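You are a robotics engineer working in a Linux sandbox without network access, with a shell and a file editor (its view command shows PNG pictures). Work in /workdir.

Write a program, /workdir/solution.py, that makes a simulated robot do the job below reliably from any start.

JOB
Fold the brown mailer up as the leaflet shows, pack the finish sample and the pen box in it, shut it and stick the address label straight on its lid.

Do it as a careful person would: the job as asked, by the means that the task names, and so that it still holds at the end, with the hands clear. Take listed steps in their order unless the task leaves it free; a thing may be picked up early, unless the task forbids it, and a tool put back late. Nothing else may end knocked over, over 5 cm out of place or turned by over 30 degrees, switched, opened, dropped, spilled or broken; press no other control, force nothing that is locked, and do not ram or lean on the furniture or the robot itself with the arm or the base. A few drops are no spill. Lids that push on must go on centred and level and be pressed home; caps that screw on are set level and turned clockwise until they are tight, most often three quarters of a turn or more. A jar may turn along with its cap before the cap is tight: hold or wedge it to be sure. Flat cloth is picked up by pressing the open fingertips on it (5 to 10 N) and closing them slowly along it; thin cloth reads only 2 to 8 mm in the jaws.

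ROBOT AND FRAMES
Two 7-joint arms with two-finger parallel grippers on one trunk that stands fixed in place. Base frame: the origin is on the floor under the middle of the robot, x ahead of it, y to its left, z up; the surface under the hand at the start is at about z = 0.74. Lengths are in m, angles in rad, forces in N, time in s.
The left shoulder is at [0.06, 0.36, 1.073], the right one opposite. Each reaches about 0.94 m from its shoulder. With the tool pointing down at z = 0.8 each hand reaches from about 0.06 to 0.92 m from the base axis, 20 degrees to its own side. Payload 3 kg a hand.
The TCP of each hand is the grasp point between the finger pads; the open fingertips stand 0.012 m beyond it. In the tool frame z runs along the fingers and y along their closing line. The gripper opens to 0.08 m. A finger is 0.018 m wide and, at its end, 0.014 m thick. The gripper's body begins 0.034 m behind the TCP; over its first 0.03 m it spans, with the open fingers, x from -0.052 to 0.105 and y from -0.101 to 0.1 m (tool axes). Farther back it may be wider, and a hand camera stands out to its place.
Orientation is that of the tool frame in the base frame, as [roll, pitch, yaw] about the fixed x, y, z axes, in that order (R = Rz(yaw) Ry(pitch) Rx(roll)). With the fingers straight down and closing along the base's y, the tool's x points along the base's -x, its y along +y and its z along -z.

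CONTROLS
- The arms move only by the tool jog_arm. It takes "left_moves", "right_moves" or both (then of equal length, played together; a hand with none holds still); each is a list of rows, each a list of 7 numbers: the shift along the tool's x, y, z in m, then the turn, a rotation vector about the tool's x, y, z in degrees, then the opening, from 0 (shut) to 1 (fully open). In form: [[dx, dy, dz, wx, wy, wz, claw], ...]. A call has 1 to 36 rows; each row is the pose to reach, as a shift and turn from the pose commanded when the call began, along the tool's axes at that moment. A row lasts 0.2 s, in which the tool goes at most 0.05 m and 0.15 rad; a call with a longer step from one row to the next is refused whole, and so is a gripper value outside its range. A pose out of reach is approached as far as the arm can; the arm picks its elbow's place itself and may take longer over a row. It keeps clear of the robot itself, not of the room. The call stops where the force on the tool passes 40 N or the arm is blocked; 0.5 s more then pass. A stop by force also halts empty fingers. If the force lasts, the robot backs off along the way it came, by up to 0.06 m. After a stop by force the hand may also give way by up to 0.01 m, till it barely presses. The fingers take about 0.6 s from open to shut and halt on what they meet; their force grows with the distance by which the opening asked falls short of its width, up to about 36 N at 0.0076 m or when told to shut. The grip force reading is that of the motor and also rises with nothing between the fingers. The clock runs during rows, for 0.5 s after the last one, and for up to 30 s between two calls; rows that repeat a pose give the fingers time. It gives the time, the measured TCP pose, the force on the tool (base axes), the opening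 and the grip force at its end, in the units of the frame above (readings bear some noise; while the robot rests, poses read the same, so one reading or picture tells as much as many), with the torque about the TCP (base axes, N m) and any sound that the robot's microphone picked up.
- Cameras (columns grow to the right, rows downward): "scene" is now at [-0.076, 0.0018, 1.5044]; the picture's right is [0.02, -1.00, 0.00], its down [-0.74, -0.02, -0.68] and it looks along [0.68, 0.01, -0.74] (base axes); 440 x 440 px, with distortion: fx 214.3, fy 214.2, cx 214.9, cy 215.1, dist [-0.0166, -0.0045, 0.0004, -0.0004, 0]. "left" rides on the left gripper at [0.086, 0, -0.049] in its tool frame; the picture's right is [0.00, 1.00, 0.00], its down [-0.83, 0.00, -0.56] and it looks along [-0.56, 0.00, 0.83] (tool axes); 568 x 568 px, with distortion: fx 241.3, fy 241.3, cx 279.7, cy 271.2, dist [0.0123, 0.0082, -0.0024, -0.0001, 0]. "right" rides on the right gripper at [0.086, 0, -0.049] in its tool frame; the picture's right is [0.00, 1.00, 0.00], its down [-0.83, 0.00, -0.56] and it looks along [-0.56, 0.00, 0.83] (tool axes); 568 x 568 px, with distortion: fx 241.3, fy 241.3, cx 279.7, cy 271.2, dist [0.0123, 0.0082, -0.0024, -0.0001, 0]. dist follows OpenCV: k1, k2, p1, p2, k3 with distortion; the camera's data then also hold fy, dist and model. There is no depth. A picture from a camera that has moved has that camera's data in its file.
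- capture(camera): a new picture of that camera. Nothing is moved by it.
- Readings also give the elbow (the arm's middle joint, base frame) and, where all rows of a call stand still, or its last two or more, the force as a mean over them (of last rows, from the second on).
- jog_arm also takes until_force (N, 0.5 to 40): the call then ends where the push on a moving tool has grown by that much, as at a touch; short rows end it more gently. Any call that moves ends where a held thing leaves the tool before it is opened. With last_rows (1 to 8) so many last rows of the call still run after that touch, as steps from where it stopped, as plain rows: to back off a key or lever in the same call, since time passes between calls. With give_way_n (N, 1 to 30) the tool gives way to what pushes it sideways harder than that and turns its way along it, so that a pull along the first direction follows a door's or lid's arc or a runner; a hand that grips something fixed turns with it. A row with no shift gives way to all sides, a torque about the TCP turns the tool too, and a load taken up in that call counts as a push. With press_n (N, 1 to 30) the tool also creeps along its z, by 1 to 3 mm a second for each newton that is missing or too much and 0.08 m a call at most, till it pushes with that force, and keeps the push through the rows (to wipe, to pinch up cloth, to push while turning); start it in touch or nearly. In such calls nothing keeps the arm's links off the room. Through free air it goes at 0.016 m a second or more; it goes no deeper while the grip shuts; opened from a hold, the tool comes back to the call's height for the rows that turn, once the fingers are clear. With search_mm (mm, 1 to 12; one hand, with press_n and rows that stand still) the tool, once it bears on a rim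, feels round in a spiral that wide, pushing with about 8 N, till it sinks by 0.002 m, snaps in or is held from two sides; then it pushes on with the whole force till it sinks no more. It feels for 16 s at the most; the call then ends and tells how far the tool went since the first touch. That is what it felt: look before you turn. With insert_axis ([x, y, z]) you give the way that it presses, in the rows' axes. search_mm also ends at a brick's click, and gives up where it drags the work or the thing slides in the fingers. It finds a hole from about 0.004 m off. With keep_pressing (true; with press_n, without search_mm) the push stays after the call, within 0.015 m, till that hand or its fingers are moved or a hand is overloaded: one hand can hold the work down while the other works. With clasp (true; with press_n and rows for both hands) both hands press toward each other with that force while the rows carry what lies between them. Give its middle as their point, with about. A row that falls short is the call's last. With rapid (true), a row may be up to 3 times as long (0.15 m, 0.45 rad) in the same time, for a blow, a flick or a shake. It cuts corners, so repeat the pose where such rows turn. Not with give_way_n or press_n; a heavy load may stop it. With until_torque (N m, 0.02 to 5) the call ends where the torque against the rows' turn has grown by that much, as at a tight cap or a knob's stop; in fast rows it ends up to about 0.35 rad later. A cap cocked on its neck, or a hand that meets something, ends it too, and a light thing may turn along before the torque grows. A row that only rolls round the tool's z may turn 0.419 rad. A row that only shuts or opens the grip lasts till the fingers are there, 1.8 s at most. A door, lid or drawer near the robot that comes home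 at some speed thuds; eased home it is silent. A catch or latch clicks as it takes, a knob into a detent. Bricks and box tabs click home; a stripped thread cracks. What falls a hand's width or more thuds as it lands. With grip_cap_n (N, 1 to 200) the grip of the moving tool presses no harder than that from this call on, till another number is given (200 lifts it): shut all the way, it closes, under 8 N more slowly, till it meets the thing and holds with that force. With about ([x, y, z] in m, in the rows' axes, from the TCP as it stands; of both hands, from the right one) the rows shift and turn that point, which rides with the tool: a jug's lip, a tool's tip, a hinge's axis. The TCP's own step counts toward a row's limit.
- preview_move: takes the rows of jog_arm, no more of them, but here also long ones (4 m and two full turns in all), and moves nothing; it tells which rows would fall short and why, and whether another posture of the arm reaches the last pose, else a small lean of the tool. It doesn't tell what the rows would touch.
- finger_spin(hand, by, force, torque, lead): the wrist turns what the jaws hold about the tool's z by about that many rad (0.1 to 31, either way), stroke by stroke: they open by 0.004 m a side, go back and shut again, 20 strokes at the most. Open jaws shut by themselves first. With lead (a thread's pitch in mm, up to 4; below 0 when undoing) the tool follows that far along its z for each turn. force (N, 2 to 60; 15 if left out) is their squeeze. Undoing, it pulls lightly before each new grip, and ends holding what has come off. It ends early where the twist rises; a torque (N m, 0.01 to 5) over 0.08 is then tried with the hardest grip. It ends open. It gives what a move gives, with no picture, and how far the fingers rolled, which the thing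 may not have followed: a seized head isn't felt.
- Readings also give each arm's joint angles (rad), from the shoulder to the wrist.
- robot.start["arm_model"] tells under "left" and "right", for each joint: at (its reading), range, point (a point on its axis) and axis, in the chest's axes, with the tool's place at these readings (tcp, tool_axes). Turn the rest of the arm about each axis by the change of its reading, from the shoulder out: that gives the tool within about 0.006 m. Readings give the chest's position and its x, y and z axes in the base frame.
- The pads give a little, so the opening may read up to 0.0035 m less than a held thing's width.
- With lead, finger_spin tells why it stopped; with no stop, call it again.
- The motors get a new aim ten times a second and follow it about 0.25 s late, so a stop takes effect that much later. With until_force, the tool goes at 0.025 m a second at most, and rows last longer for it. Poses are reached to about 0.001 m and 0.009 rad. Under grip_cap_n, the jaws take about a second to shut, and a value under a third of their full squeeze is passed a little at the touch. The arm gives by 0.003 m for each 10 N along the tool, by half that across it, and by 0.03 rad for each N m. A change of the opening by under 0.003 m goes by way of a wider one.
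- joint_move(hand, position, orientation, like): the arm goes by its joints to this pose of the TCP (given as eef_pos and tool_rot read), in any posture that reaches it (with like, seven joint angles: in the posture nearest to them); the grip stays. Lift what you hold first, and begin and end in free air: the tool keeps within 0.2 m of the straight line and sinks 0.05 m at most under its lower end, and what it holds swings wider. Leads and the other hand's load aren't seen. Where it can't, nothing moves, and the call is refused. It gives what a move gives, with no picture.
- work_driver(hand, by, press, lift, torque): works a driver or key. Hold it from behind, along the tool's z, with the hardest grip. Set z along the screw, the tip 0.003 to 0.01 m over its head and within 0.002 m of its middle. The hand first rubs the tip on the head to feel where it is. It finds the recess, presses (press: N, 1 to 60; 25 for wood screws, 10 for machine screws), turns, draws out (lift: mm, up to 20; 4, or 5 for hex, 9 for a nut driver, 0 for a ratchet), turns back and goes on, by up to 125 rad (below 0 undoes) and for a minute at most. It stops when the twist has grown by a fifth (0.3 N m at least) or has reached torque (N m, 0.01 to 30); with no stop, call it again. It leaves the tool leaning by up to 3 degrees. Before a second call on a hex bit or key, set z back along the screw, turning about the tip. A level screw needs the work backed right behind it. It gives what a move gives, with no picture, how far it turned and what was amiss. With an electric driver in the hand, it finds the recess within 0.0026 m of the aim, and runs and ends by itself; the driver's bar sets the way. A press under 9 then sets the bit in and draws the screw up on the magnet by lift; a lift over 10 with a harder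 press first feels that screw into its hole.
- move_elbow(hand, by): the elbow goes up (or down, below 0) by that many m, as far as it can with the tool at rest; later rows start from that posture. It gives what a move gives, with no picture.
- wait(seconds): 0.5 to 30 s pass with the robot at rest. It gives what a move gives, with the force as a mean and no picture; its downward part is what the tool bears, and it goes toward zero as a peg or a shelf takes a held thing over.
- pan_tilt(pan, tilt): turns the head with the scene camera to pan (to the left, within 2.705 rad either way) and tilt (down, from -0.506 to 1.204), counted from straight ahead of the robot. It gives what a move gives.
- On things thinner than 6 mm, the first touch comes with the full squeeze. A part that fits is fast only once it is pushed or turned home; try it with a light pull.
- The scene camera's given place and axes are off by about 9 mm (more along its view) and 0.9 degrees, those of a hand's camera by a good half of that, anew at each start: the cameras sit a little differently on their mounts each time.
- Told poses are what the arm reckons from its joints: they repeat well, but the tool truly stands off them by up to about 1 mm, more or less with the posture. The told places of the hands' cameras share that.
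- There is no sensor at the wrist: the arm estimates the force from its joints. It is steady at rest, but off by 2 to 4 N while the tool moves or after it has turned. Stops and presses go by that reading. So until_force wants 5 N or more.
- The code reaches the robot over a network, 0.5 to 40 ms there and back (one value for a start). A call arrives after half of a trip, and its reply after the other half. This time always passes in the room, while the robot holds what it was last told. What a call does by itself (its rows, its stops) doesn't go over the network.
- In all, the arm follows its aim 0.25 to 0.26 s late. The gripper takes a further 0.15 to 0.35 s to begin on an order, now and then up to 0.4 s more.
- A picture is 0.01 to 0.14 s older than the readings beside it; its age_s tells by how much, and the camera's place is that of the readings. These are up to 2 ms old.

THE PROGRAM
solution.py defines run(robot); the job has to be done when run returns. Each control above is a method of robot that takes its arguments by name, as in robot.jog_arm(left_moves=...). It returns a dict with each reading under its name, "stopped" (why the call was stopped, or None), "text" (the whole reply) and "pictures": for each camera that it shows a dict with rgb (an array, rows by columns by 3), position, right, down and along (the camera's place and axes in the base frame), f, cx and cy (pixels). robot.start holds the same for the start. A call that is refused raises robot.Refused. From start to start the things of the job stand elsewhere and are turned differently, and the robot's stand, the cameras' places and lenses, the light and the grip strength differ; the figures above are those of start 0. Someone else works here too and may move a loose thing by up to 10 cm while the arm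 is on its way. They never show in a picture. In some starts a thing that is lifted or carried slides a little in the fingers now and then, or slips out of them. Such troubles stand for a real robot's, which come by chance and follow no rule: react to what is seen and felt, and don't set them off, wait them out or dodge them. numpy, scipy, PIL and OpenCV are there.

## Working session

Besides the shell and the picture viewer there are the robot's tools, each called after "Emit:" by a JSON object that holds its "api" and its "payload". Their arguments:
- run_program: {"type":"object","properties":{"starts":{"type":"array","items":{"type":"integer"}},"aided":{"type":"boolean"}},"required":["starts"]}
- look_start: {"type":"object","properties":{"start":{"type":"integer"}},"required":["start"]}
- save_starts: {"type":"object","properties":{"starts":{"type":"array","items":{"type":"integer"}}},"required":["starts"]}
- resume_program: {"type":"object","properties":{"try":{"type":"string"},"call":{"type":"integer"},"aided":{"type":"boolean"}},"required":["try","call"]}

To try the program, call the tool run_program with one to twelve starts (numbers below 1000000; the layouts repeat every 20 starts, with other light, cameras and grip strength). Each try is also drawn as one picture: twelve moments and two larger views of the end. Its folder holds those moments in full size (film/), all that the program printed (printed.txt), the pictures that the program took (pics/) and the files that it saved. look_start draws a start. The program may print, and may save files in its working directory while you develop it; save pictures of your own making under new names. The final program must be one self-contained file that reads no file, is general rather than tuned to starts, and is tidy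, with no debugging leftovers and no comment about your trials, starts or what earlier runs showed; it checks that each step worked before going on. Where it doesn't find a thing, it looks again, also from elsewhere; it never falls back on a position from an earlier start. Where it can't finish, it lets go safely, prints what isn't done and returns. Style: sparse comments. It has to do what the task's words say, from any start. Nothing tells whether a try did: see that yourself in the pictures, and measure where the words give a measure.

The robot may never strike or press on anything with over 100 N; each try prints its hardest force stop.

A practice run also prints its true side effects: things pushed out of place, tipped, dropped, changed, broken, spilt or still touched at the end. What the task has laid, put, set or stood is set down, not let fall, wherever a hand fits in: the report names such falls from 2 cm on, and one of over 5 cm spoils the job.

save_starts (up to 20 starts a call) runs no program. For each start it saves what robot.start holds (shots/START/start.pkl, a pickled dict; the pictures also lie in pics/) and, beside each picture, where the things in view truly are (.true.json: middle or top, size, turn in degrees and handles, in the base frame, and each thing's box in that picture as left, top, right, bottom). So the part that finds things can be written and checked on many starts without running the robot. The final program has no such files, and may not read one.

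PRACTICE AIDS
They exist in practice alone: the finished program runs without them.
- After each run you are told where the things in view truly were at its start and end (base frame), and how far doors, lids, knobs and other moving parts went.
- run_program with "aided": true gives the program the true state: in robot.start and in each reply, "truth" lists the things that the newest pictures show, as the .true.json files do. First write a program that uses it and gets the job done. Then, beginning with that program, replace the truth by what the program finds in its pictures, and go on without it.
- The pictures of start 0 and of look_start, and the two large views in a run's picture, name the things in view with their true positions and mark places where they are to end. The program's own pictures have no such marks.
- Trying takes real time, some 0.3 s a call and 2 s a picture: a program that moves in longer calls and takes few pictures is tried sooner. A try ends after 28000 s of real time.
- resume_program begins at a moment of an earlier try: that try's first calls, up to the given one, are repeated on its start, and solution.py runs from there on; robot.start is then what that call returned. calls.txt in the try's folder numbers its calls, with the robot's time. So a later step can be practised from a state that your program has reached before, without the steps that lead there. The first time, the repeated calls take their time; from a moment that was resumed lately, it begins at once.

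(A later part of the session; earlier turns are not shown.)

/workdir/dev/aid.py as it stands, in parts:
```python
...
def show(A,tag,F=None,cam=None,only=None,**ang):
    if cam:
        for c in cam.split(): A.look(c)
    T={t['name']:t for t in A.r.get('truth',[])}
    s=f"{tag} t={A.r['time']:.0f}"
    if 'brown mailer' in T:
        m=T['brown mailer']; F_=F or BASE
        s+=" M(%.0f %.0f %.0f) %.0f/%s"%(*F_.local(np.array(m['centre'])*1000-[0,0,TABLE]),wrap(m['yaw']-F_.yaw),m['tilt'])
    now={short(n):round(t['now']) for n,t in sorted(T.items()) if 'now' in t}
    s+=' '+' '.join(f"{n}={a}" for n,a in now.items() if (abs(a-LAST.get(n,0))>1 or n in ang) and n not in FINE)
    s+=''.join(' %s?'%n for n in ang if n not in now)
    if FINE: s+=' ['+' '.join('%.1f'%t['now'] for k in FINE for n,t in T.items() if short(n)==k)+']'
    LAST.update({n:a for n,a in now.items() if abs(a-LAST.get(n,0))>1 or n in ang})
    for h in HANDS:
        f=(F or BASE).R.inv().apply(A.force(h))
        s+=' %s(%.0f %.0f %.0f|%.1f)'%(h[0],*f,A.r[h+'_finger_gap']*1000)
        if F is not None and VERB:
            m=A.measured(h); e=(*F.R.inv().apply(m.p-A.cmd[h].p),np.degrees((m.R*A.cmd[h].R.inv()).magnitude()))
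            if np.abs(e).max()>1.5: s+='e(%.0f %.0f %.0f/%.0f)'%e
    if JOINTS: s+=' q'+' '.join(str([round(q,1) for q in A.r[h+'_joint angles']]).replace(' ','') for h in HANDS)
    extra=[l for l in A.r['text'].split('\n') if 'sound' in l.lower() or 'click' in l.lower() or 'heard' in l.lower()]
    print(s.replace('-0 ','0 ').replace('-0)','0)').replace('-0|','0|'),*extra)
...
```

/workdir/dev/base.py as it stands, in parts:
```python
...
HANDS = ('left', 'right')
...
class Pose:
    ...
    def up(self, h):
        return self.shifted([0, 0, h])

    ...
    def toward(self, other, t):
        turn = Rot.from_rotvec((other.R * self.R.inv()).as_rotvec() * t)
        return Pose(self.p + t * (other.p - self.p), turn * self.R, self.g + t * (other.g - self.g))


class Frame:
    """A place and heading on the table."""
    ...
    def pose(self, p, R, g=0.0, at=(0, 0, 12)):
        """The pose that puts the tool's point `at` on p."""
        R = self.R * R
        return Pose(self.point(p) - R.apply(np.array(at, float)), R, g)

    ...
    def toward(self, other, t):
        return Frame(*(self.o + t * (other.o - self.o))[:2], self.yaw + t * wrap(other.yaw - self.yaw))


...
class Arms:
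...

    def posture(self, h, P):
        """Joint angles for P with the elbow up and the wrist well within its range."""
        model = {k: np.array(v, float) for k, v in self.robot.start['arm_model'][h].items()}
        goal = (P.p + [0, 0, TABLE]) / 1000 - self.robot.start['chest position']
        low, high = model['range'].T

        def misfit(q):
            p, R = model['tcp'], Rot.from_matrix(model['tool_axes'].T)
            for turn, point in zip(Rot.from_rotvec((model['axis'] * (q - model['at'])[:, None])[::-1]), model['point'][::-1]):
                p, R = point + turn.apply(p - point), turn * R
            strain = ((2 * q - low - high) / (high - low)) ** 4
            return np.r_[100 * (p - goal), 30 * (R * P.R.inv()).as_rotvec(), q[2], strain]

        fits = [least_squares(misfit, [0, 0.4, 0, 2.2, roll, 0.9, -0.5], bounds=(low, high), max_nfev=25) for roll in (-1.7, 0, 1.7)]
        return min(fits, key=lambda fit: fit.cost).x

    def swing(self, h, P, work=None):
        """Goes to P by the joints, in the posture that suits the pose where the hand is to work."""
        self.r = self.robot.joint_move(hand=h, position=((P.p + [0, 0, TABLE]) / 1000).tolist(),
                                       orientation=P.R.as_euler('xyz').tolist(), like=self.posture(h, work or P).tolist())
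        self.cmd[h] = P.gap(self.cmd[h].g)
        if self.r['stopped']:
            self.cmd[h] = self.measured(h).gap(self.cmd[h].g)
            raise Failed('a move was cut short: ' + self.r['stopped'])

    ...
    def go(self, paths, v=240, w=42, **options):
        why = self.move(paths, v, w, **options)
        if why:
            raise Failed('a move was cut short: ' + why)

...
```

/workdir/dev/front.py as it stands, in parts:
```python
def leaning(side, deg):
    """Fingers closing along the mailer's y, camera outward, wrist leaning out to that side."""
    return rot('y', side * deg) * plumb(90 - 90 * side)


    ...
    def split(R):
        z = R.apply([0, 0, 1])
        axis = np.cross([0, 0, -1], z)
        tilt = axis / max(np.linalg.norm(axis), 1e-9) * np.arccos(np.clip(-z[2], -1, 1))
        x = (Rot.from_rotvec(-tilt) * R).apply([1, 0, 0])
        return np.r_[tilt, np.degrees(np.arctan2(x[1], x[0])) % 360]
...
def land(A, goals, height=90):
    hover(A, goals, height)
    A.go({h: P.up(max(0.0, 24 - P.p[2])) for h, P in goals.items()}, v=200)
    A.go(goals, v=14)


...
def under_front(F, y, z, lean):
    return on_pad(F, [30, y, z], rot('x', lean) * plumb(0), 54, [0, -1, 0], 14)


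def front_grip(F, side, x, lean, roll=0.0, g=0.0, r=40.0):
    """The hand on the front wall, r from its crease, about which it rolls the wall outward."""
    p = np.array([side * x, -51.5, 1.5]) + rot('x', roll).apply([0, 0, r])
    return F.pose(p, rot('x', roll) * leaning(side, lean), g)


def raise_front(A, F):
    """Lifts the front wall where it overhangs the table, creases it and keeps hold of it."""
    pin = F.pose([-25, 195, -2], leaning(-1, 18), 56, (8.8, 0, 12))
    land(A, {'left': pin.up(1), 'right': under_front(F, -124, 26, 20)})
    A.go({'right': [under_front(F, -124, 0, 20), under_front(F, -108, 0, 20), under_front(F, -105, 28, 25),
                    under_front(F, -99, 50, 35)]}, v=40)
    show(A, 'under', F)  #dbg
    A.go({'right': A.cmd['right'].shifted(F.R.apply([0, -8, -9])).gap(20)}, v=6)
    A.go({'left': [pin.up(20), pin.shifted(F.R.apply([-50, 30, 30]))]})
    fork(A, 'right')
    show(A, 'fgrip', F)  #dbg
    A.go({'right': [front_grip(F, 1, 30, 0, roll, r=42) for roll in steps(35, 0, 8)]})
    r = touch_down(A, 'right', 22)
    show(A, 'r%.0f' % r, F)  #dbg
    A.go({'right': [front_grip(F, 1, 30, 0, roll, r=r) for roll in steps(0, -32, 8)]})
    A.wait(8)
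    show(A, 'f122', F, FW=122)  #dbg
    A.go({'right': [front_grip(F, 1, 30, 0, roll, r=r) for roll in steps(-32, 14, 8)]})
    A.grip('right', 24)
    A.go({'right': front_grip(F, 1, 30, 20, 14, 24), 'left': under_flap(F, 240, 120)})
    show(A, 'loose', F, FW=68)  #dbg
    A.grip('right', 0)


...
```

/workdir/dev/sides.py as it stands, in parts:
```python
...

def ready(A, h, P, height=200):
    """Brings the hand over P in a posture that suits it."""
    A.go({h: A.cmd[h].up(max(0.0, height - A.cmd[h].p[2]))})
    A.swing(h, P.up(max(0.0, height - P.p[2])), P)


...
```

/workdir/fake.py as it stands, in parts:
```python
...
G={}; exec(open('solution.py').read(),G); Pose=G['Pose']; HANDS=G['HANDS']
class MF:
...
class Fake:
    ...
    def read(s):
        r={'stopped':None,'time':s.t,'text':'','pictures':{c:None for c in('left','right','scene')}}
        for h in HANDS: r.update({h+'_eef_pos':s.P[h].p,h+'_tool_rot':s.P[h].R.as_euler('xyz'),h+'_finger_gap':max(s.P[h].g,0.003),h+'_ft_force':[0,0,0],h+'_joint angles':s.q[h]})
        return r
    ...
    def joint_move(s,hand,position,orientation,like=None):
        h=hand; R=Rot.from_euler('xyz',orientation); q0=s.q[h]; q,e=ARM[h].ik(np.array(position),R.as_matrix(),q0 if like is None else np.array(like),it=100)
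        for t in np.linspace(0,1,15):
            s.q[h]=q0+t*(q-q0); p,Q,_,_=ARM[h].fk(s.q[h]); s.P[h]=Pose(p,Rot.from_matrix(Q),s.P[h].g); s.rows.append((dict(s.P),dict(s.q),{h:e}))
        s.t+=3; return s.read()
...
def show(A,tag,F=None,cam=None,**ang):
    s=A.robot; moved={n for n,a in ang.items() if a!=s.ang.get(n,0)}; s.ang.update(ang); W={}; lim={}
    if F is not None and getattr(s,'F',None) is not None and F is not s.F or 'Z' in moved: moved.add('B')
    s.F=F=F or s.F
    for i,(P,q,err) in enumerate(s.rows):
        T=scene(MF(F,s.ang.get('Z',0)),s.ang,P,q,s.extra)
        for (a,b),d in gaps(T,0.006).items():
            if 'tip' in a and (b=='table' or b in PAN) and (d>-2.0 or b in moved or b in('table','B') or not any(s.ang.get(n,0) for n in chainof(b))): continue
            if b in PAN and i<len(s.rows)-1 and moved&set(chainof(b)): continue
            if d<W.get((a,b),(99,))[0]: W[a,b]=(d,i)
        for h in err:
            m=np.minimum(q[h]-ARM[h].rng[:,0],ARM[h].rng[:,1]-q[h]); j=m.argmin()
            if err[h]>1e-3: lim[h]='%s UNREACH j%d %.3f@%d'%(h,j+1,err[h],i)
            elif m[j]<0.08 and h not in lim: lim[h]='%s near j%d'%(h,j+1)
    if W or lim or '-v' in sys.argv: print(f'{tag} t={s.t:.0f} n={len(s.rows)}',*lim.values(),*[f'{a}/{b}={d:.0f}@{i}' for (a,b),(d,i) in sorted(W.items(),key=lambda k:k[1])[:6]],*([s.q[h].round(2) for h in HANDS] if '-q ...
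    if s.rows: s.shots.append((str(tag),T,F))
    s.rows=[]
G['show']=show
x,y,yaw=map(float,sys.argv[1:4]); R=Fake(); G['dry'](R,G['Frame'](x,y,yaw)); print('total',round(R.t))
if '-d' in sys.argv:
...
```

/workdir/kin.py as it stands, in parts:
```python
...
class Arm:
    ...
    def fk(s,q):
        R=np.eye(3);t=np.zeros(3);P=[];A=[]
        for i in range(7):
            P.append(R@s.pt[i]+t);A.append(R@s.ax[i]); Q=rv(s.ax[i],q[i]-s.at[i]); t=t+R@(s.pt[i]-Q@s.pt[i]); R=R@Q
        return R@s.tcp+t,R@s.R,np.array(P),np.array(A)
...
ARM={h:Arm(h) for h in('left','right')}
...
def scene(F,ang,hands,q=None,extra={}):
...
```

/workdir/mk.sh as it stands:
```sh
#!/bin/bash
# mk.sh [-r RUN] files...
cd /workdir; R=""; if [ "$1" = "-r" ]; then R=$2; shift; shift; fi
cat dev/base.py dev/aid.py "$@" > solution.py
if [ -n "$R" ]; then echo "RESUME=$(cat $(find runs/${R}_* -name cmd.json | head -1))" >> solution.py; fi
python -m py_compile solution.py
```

```bash
cd /workdir && python - <<'E'
s=open('dev/base.py').read()
s=s.replace('''    def posture(self, h, P):
        """Joint angles for P with the elbow up and the wrist well within its range."""''','''    def posture(self, h, P, swivel):
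        """Joint angles for P, well within their range, with the upper arm's joint near `swivel` (rad; 0 is elbow up)."""''')
s=s.replace("as_rotvec(), q[2], strain]","as_rotvec(), q[2] - swivel, strain]").replace("[0, 0.4, 0, 2.2, roll","[0, 0.4, swivel, 2.2, roll")
s=s.replace("def swing(self, h, P, work=None):","def swing(self, h, P, work=None, swivel=0.0):").replace("self.posture(h, work or P)","self.posture(h, work or P, swivel)")
open('dev/base.py','w').write(s)
s=open('fake.py').read()
s=s.replace("""            elif m[j]<0.08 and h not in lim: lim[h]='%s near j%d'%(h,j+1)
""","""            elif m[j]<0.08 and h not in lim: lim[h]='%s near j%d'%(h,j+1)
            if abs(q[h][5])<0.25 and 'jm' not in P: lim[h+'s']='%s SING'%h
""").replace("T=scene(MF(F,s.ang.get('Z',0)),s.ang,P,q,s.extra)","T=scene(MF(F,s.ang.get('Z',0)),s.ang,{h:P[h] for h in HANDS},q,s.extra)").replace("s.rows.append((dict(s.P),dict(s.q),{h:e}))","s.rows.append((dict(s.P,jm=1),dict(s.q),{h:e}))")
s=s.replace("x,y,yaw=map(float","if __name__!='__main__': raise SystemExit\nx,y,yaw=map(float")
open('fake.py','w').write(s)
E
./mk.sh dev/drag.py dev/front.py dev/sides.py dev/e1.py
cat > t6.py <<'E'
import sys
src=open('fake.py').read().split("if __name__")[0]; exec(src)
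globals().update({k:v for k,v in G.items() if k not in globals()})
for sw in (-1.0,-0.6,0.6,0.9,1.2):
  for EDGE in (200,360):
    R=Fake(); A=G['Arms'](R); F=Frame(EDGE+72,80,-90); H=Frame(EDGE+8,80,-90); S_=Frame(440,125,-62)
    P=under_front(F,-124,26,20); A.swing('right',P,P,sw); R.rows=[]
    A.go({'right':[under_front(F,-124,0,20),under_front(F,-99,50,35),front_grip(F,1,30,0,0),front_grip(F,1,30,0,-32),front_grip(F,1,30,0,14),front_grip(F,1,30,20,14),front_grip(H,1,30,20,0),front_grip(H,1,30,20,12),front_grip(H.toward(S_,.4),1,30,20,-8),front_grip(S_,1,30,20,2),front_grip(S_,1,30,20,18),S_.pose([184, 0, -5], leaning(1, 12))]})
    q=np.array([r[1]['right'] for r in R.rows]); el=np.array([ARM['right'].fk(x)[2][3] for x in q])
    print(sw,EDGE,q.min(0).round(1),q.max(0).round(1),'%.3f'%max(r[2]['right'] for r in R.rows),el.min(0).round(2),el.max(0).round(2))
E
python t6.py
```

```text
-1.0 200 [ 0.4  0.3 -1.   1.6 -2.9 -0.6 -1. ] [2.5 0.9 0.3 2.8 0.5 0.8 1.7] 0.048 [-0.05 -0.23  1.2 ] [ 0.33 -0.14  1.35]
-1.0 360 [-0.2  0.4 -0.9  1.9 -0.8 -0.3 -1.1] [ 2.1  0.9  0.8  2.7  0.5  1.1 -0.3] 0.000 [-0.02 -0.37  1.23] [ 0.35 -0.11  1.33]
-0.6 200 [ 0.4  0.3 -0.9  1.6 -2.9 -0.6 -0.9] [2.2 0.9 0.4 2.8 0.4 0.7 1.7] 0.048 [-0.01 -0.23  1.2 ] [ 0.33 -0.13  1.35]
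-0.6 360 [-0.3  0.4 -1.   1.9 -1.6 -0.4 -1. ] [2.  0.9 0.9 2.6 0.2 1.  0.4] 0.000 [ 0.03 -0.39  1.21] [ 0.35 -0.12  1.33]
0.6 200 [-0.1  0.3 -0.1  1.6 -2.9 -0.6 -0.4] [ 0.9  0.9  1.   2.5 -0.4  0.8  1.7] 0.048 [ 0.15 -0.31  1.2 ] [ 0.33 -0.17  1.35]
0.6 360 [-0.3  0.5  0.2  1.9 -2.1 -0.1 -1. ] [ 0.5  1.   0.9  2.5 -0.4  1.1  1.2] 0.000 [ 0.22 -0.39  1.21] [ 0.35 -0.23  1.33]
0.9 200 [-0.3  0.5  0.6  2.  -2.1 -0.  -1. ] [ 0.5  1.   1.1  2.6 -0.7  0.9  1.4] 0.000 [ 0.2  -0.39  1.21] [ 0.36 -0.21  1.33]
0.9 360 [-0.3  0.6  0.5  1.9 -2.  -0.  -1. ] [ 0.2  1.1  1.1  2.4 -0.6  1.1  1. ] 0.000 [ 0.27 -0.39  1.17] [ 0.37 -0.27  1.31]
1.2 200 [-0.4  0.7  0.8  2.  -2.1  0.2 -1. ] [ 0.2  1.2  1.2  2.6 -0.9  1.2  1.3] 0.000 [ 0.27 -0.41  1.15] [ 0.38 -0.24  1.29]
1.2 360 [-0.4  0.8  0.8  1.9 -2.   0.2 -1. ] [-0.1  1.3  1.2  2.4 -0.8  1.2  0.8] 0.000 [ 0.32 -0.41  1.13] [ 0.38 -0.31  1.27]
```

```bash
cd /workdir && python - <<'E'
s=open('dev/front.py').read()
s=s.replace("""    land(A, {'left': pin.up(1), 'right'""","""    ready(A, 'right', under_front(F, -124, 26, 20), 90, 1.4)
    land(A, {'left': pin.up(1), 'right'""")
open('dev/front.py','w').write(s)
s=open('dev/sides.py').read()
s=s.replace("def ready(A, h, P, height=200):","def ready(A, h, P, height=200, swivel=0.0):").replace("height - P.p[2])), P)","height - P.p[2])), P, swivel)")
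open('dev/sides.py','w').write(s)
s=open('dev/aid.py').read()
s=s.replace("    if JOINTS:","""    for h in HANDS:
        q=A.r[h+'_joint angles']
        if abs(q[5])<0.25: s+=' SING'+h[0]+str([round(x,1) for x in q]).replace(' ','')
    if JOINTS:""")
open('dev/aid.py','w').write(s)
E
./mk.sh -r 047 dev/drag.py dev/front.py dev/sides.py dev/e1.py && python fake.py 243 469 0 -q 2>&1 | grep "SING\|near\|UNRE\|\.fore\|j6\|l6" | cut -c1-220
```

```text
under t=12 n=49 left SING r.fin+/table=-1@40 [ 0.14  0.58  0.37  2.33  0.57  0.15 -1.69] [ 0.15  0.65  1.1   2.49 -1.68  1.1   0.98]
fgrip t=17 n=15 left SING [ 0.06  0.5   0.33  2.32  0.55  0.27 -1.75] [ 0.21  0.66  1.06  2.49 -1.68  1.09  1.01]
(45, 50, -8, 0.4) t=45 n=8 right SING [ 0.25  0.48  0.1   1.91  0.3   1.38 -1.18] [-0.28  0.9   1.01  2.43 -1.2   0.38 -0.05]
relaxed t=51 n=3 right SING r.tip-/FW=-3@2 r.fin-/FW=5@2 [ 0.14  0.58  0.01  1.74  0.34  1.33 -1.1 ] [-0.14  0.83  0.78  2.22 -1.71  0.17 -0.05]
held t=55 n=15 right SING [ 0.14  0.58  0.01  1.74  0.34  1.33 -1.1 ] [-0.35  0.99  0.86  2.04 -0.96  0.61 -0.94]
taken t=83 n=27 right SING r.tip-/FW=-9@25 r.tip-/RFE=-3@13 r.fin-/FW=-1@25 [ 0.13 -0.34 -0.04  2.78 -0.02  0.7  -0.68] [ 0.91  0.48 -0.08  2.22  1.05  0.48 -2.18]
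carried t=84 n=6 right SING [ 0.13 -0.34 -0.04  2.78 -0.02  0.7  -0.68] [ 0.97  0.5  -0.03  2.22  1.33  0.23 -1.91]
under t=116 n=7 right SING [-0.15  0.32  0.04  2.55  1.24  0.92 -1.23] [ 0.93  0.41 -0.    2.26  1.43  0.27 -2.01]
down t=117 n=5 right SING [-0.12  0.19  0.07  2.6   1.23  0.93 -1.12] [ 0.97  0.5  -0.03  2.22  1.33  0.23 -1.91]
rolled t=128 n=20 left SING l.body/LIW=-37@12 l.fin+/LIW=-9@11 l.tip+/LIW=-6@8 l.tip+/LWT=-5@9 l.body/r.sbox=-1@19 l.fin+/LWT=0@12 [ 0.69  0.34 -0.22  2.62  0.36  0.21  0.13] [ 0.97  0.5  -0.03  2.22  1.33  0.23 -1.91]
pinch t=130 n=9 left SING l.body/LIW=-10@0 l.tip-/LFE=-5@8 l.tip+/LFE=-5@0 r.tip-/FW=-4@0 l.body/r.sbox=-0@0 r.fin-/FW=0@0 [ 0.72  0.3  -0.26  2.63  0.34  0.23  0.13] [ 0.97  0.5  -0.03  2.22  1.33  0.23 -1.91]
behind t=137 n=24 right SING l.body/LIW=-6@0 l.tip-/LFE=-5@0 l.fin-/LFE=4@0 l.body/r.sbox=5@0 [ 0.72  0.3  -0.26  2.63  0.34  0.23  0.13] [0.64 0.43 0.09 2.52 2.17 0.78 0.17]
z2.0 t=156 n=18 left SING l.body/LIW=-31@17 l.body/LFE=-10@17 l.tip+/LOW=-9@17 r.tip+/BW=-8@0 r.tip+/RBE=-8@0 l.tip-/LFE=-5@17 [ 0.65  0.42 -0.17  2.59  0.46  0.15  0.04] [0.51 0.7  0.1  2.   1.71 0.71 0.62]
seated t=158 n=5 left SING l.body/LFE=-10@0 r.tip+/BW=-8@0 r.tip+/RBE=-8@0 l.tip-/LFE=-5@0 l.sbox/LBE=-2@0 r.fin+/BW=-1@0 [ 0.82  0.22 -0.39  2.65  0.28  0.3   0.18] [0.51 0.7  0.1  2.   1.71 0.71 0.62]
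```

Emit:
{"api": "resume_program", "payload": {"try": "047_start16", "call": 21, "aided": true}}

```text
start 16: the program ran to its end; ended at 184 s after 82 calls; force stops 0; side effects: none; picture: runs/060_start16/film.png
truly, at the start (base frame, m): brown mailer middle [0.455, 0.114, 0.741], turned -66.0 degrees; finish sample middle [0.369, 0.372, 0.748], turned 56.0 degrees; brown mailer inside top [0.458, 0.116, 0.743], turned -66.0 degrees; pen box middle [0.522, 0.359, 0.748], turned -124.0 degrees; address label middle [0.426, -0.245, 0.815], turned -100.0 degrees; leaflet middle [0.815, 0.008, 0.873], turned -94.0 degrees; brown mailer left lid wing middle [0.563, 0.265, 0.741], turned to 0.0 degrees (shut 90.0, open 0.0); brown mailer left back ear middle [0.485, 0.24, 0.741], turned to 0.0 degrees (shut 90.0, open 0.0); brown mailer right inner wall middle [0.528, -0.048, 0.741], turned to -0.0 degrees (shut 90.0, open 0.0); brown mailer left inner wall middle [0.382, 0.276, 0.741], turned to -0.0 degrees (shut 90.0, open 0.0); brown mailer right back ear middle [0.569, 0.053, 0.741], turned to 0.0 degrees (shut 90.0, open 0.0); brown mailer right wall top middle [0.514, -0.019, 0.741], turned to -0.0 degrees (shut 90.0, open 0.0); brown mailer right lid wing middle [0.64, 0.094, 0.741], turned to 0.0 degrees (shut 90.0, open 0.0); brown mailer left wall top middle [0.395, 0.247, 0.741], turned to -0.0 degrees (shut 90.0, open 0.0); brown mailer right outer wall middle [0.501, 0.011, 0.741], turned to -0.0 degrees (shut 90.0, open 0.0); brown mailer left outer wall middle [0.408, 0.217, 0.741], turned to -0.0 degrees (shut 90.0, open 0.0)
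truly, at the end (base frame, m): brown mailer middle [0.41, 0.07, 0.741], turned -57.0 degrees; brown mailer inside top [0.413, 0.072, 0.743], turned -57.0 degrees; address label middle [0.426, -0.245, 0.815], turned -100.0 degrees; brown mailer back wall middle [0.462, 0.103, 0.769], turned to 69.7 degrees (shut 90.0, open 0.0); brown mailer front wall middle [0.359, 0.036, 0.769], turned to 70.3 degrees (shut 90.0, open 0.0); brown mailer left lid wing middle [0.431, 0.195, 0.845], turned to 0.2 degrees (shut 90.0, open 0.0); brown mailer lid middle [0.482, 0.116, 0.845], turned to 4.6 degrees (shut 90.0, open 0.0); brown mailer right back ear middle [0.518, 0.018, 0.768], turned to -1.0 degrees (shut 90.0, open 0.0); brown mailer tuck flap middle [0.499, 0.128, 0.918], turned to -0.0 degrees (shut 90.0, open 0.0); brown mailer right front ear middle [0.415, -0.049, 0.768], turned to -0.7 degrees (shut 90.0, open 0.0); brown mailer right outer wall middle [0.472, -0.025, 0.742], turned to 0.0 degrees (shut 90.0, open 0.0); brown mailer left back ear middle [0.405, 0.189, 0.768], turned to 1.4 degrees (shut 90.0, open 0.0); brown mailer right lid wing middle [0.533, 0.038, 0.845], turned to 0.1 degrees (shut 90.0, open 0.0); brown mailer left front ear middle [0.303, 0.123, 0.768], turned to 0.5 degrees (shut 90.0, open 0.0); brown mailer left outer wall middle [0.349, 0.165, 0.742], turned to 0.1 degrees (shut 90.0, open 0.0); brown mailer right wall top middle [0.49, -0.053, 0.742], turned to -0.0 degrees (shut 90.0, open 0.0)
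truly, parts that move: brown mailer left lid wing turns from 90 (shut) to 0 (open) degrees: 0 at the start, 0 to 0.3 on the way, 0.2 at the end; brown mailer left back ear turns from 90 (shut) to 0 (open) degrees: 0 at the start, -1.1 to 1.4 on the way, 1.4 at the end; brown mailer right inner wall turns from 90 (shut) to 0 (open) degrees: -0 at the start, -0 to 1.8 on the way, 0.4 at the end; brown mailer left inner wall turns from 90 (shut) to 0 (open) degrees: -0 at the start, -0 to 0.1 on the way, 0.1 at the end; brown mailer right back ear turns from 90 (shut) to 0 (open) degrees: 0 at the start, -9 to 0.3 on the way, -1 at the end; brown mailer right wall top turns from 90 (shut) to 0 (open) degrees: -0 at the start, -0 to 1.5 on the way, -0 at the end; brown mailer right lid wing turns from 90 (shut) to 0 (open) degrees: 0 at the start, 0 to 0.3 on the way, 0.1 at the end; brown mailer left wall top turns from 90 (shut) to 0 (open) degrees: -0 at the start, -0 to 0.7 on the way, 0.5 at the end
flap t=101 M(1 0 1) 0/0 FW=90 TF=61 l(3 -4 -2|2.6) r(0 2 1|2.6)
(45, 50, -8, 0.4) t=103 M(1 -3 6) 1/5 BW=28 FW=104 L=14 TF=5 l(3 2 0|2.6)e(-1 1 2/1) r(1 -6 0|2.6)e(0 -2 -1/0)
(86, 68, 3, 0.9) t=105 M(0 0 2) 1/0 BW=80 FW=88 L=8 TF=-20 l(0 0 1|2.6) r(0 -2 1|2.6)
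(42, 56, 2, 1) t=107 M(1 0 2) 0/0 BW=40 FW=88 L=3 TF=13 l(0 -6 -1|2.6) r(0 -2 0|2.6)
relaxed t=109 M(1 0 2) 0/0 FW=71 l(-1 -5 -1|2.6) r(1 -1 1|29.7)
held t=114 M(1 0 2) 1/0  l(-2 -2 0|2.6) r(0 -6 20|57.8)e(-1 0 8/0)
b100 t=116 M(1 0 4) 1/0 BW=96 L=6 RIW=2 ROW=-3 TF=-19 l(3 0 -2|2.6) r(-1 -5 20|57.8)e(-1 1 8/0)
b153 t=118 M(1 -2 3) 1/1 L=19 RBE=-3 TF=-30 BW? l(4 5 2|2.6)e(0 2 -1/1) r(0 -5 20|57.8)e(-1 1 8/1)
b84 t=131 M(1 0 5) 1/0 BW=79 L=6 RBE=-1 RWT=2 TF=0 l(0 -4 1|2.6)e(-2 -1 0/1) r(0 -6 20|57.8)e(-1 1 8/0)
bfree t=134 M(0 1 2) 1/0 BW=79 RIW=0 ROW=-1 RWT=0 l(-1 -4 0|50.2) r(0 -3 20|57.8)e(-1 1 8/0)
located 1.4 0.4
taken t=144 M(-11 -29 14) -21/14 BW=71 FW=57 l(0 -3 0|0.0) r(0 -1 0|0.0)
carried t=146 M(5 -60 8) 8/7  l(2 -3 -1|0.0) r(1 -1 1|0.0) SINGr[0.9,0.5,0.0,2.2,1.3,0.2,-1.9]
located 5.0 -60.0
behind t=152 M(2 3 5) 10/4 BW=69 l(-1 -6 4|71.9) r(0 0 1|0.0) SINGr[0.9,0.5,0.0,2.2,1.3,0.2,-1.9]
half t=154 M(2 3 4) 10/3 LFE=0 l(-1 -7 2|71.9) r(0 0 0|0.0) SINGr[0.9,0.5,0.0,2.2,1.3,0.2,-1.9]
in t=155 M(2 4 4) 10/3 LFE=0 l(-2 -7 2|71.9) r(0 0 0|0.0) SINGr[0.9,0.5,0.0,2.2,1.3,0.2,-1.9]
pinch t=158 M(8 12 3) 7/1 FW=87 LFE=7 l(-2 -10 8|2.6) r(0 0 0|0.0) SINGr[0.9,0.5,0.0,2.2,1.3,0.2,-1.9]
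free t=161 M(8 12 1) 7/0 FW=71 LFE=1 l(1 -5 4|71.6) r(1 0 1|0.0) SINGr[0.9,0.5,0.0,2.2,1.3,0.2,-1.9]
behind t=163 M(8 12 1) 7/0  l(-2 -8 2|71.6) r(1 0 0|0.0) SINGr[0.9,0.5,0.0,2.2,1.3,0.2,-1.9]
half t=164 M(15 5 1) 14/0 LBE=1 l(0 -6 4|71.6) r(2 0 0|0.0) SINGr[0.9,0.5,0.0,2.2,1.3,0.2,-1.9]
in t=166 M(45 1 1) 28/0 LBE=1 l(-2 -6 3|71.6) r(2 0 0|0.0) SINGr[0.9,0.5,0.0,2.2,1.3,0.2,-1.9]
pinch t=169 M(50 0 2) 33/0 LBE=1 l(-1 -5 3|0.0) r(2 0 -1|0.0) SINGr[0.9,0.5,0.0,2.2,1.3,0.2,-1.9]
free t=173 M(50 0 1) 33/0 LBE=1 l(-1 -5 4|71.9) r(2 0 0|0.0) SINGr[0.9,0.5,0.0,2.2,1.3,0.2,-1.9]
located 50.0 -0.0
beside t=178 M(0 0 1) 33/0  l(1 -6 1|77.9) r(0 -1 -1|0.0) SINGr[0.9,0.5,0.0,2.2,1.3,0.2,-1.9]
under t=180 M(0 0 1) 33/0  l(-3 -7 4|77.9) r(2 -1 0|0.0)
down t=182 M(0 0 1) 33/0 LOW=0 l(-1 -6 1|77.9) r(1 0 1|0.0) SINGr[0.9,0.5,0.0,2.2,1.3,0.2,-1.9]
STOP 183.6 None ['row 6 (row 6: the arm would meet the other arm; short by 0.011 m and 0.0 rad)'] [[0.049, -0.03, 0.311, 2.761, 1.562, 0.806, -1.026]]
FAILED a move was cut short: out of reach
```

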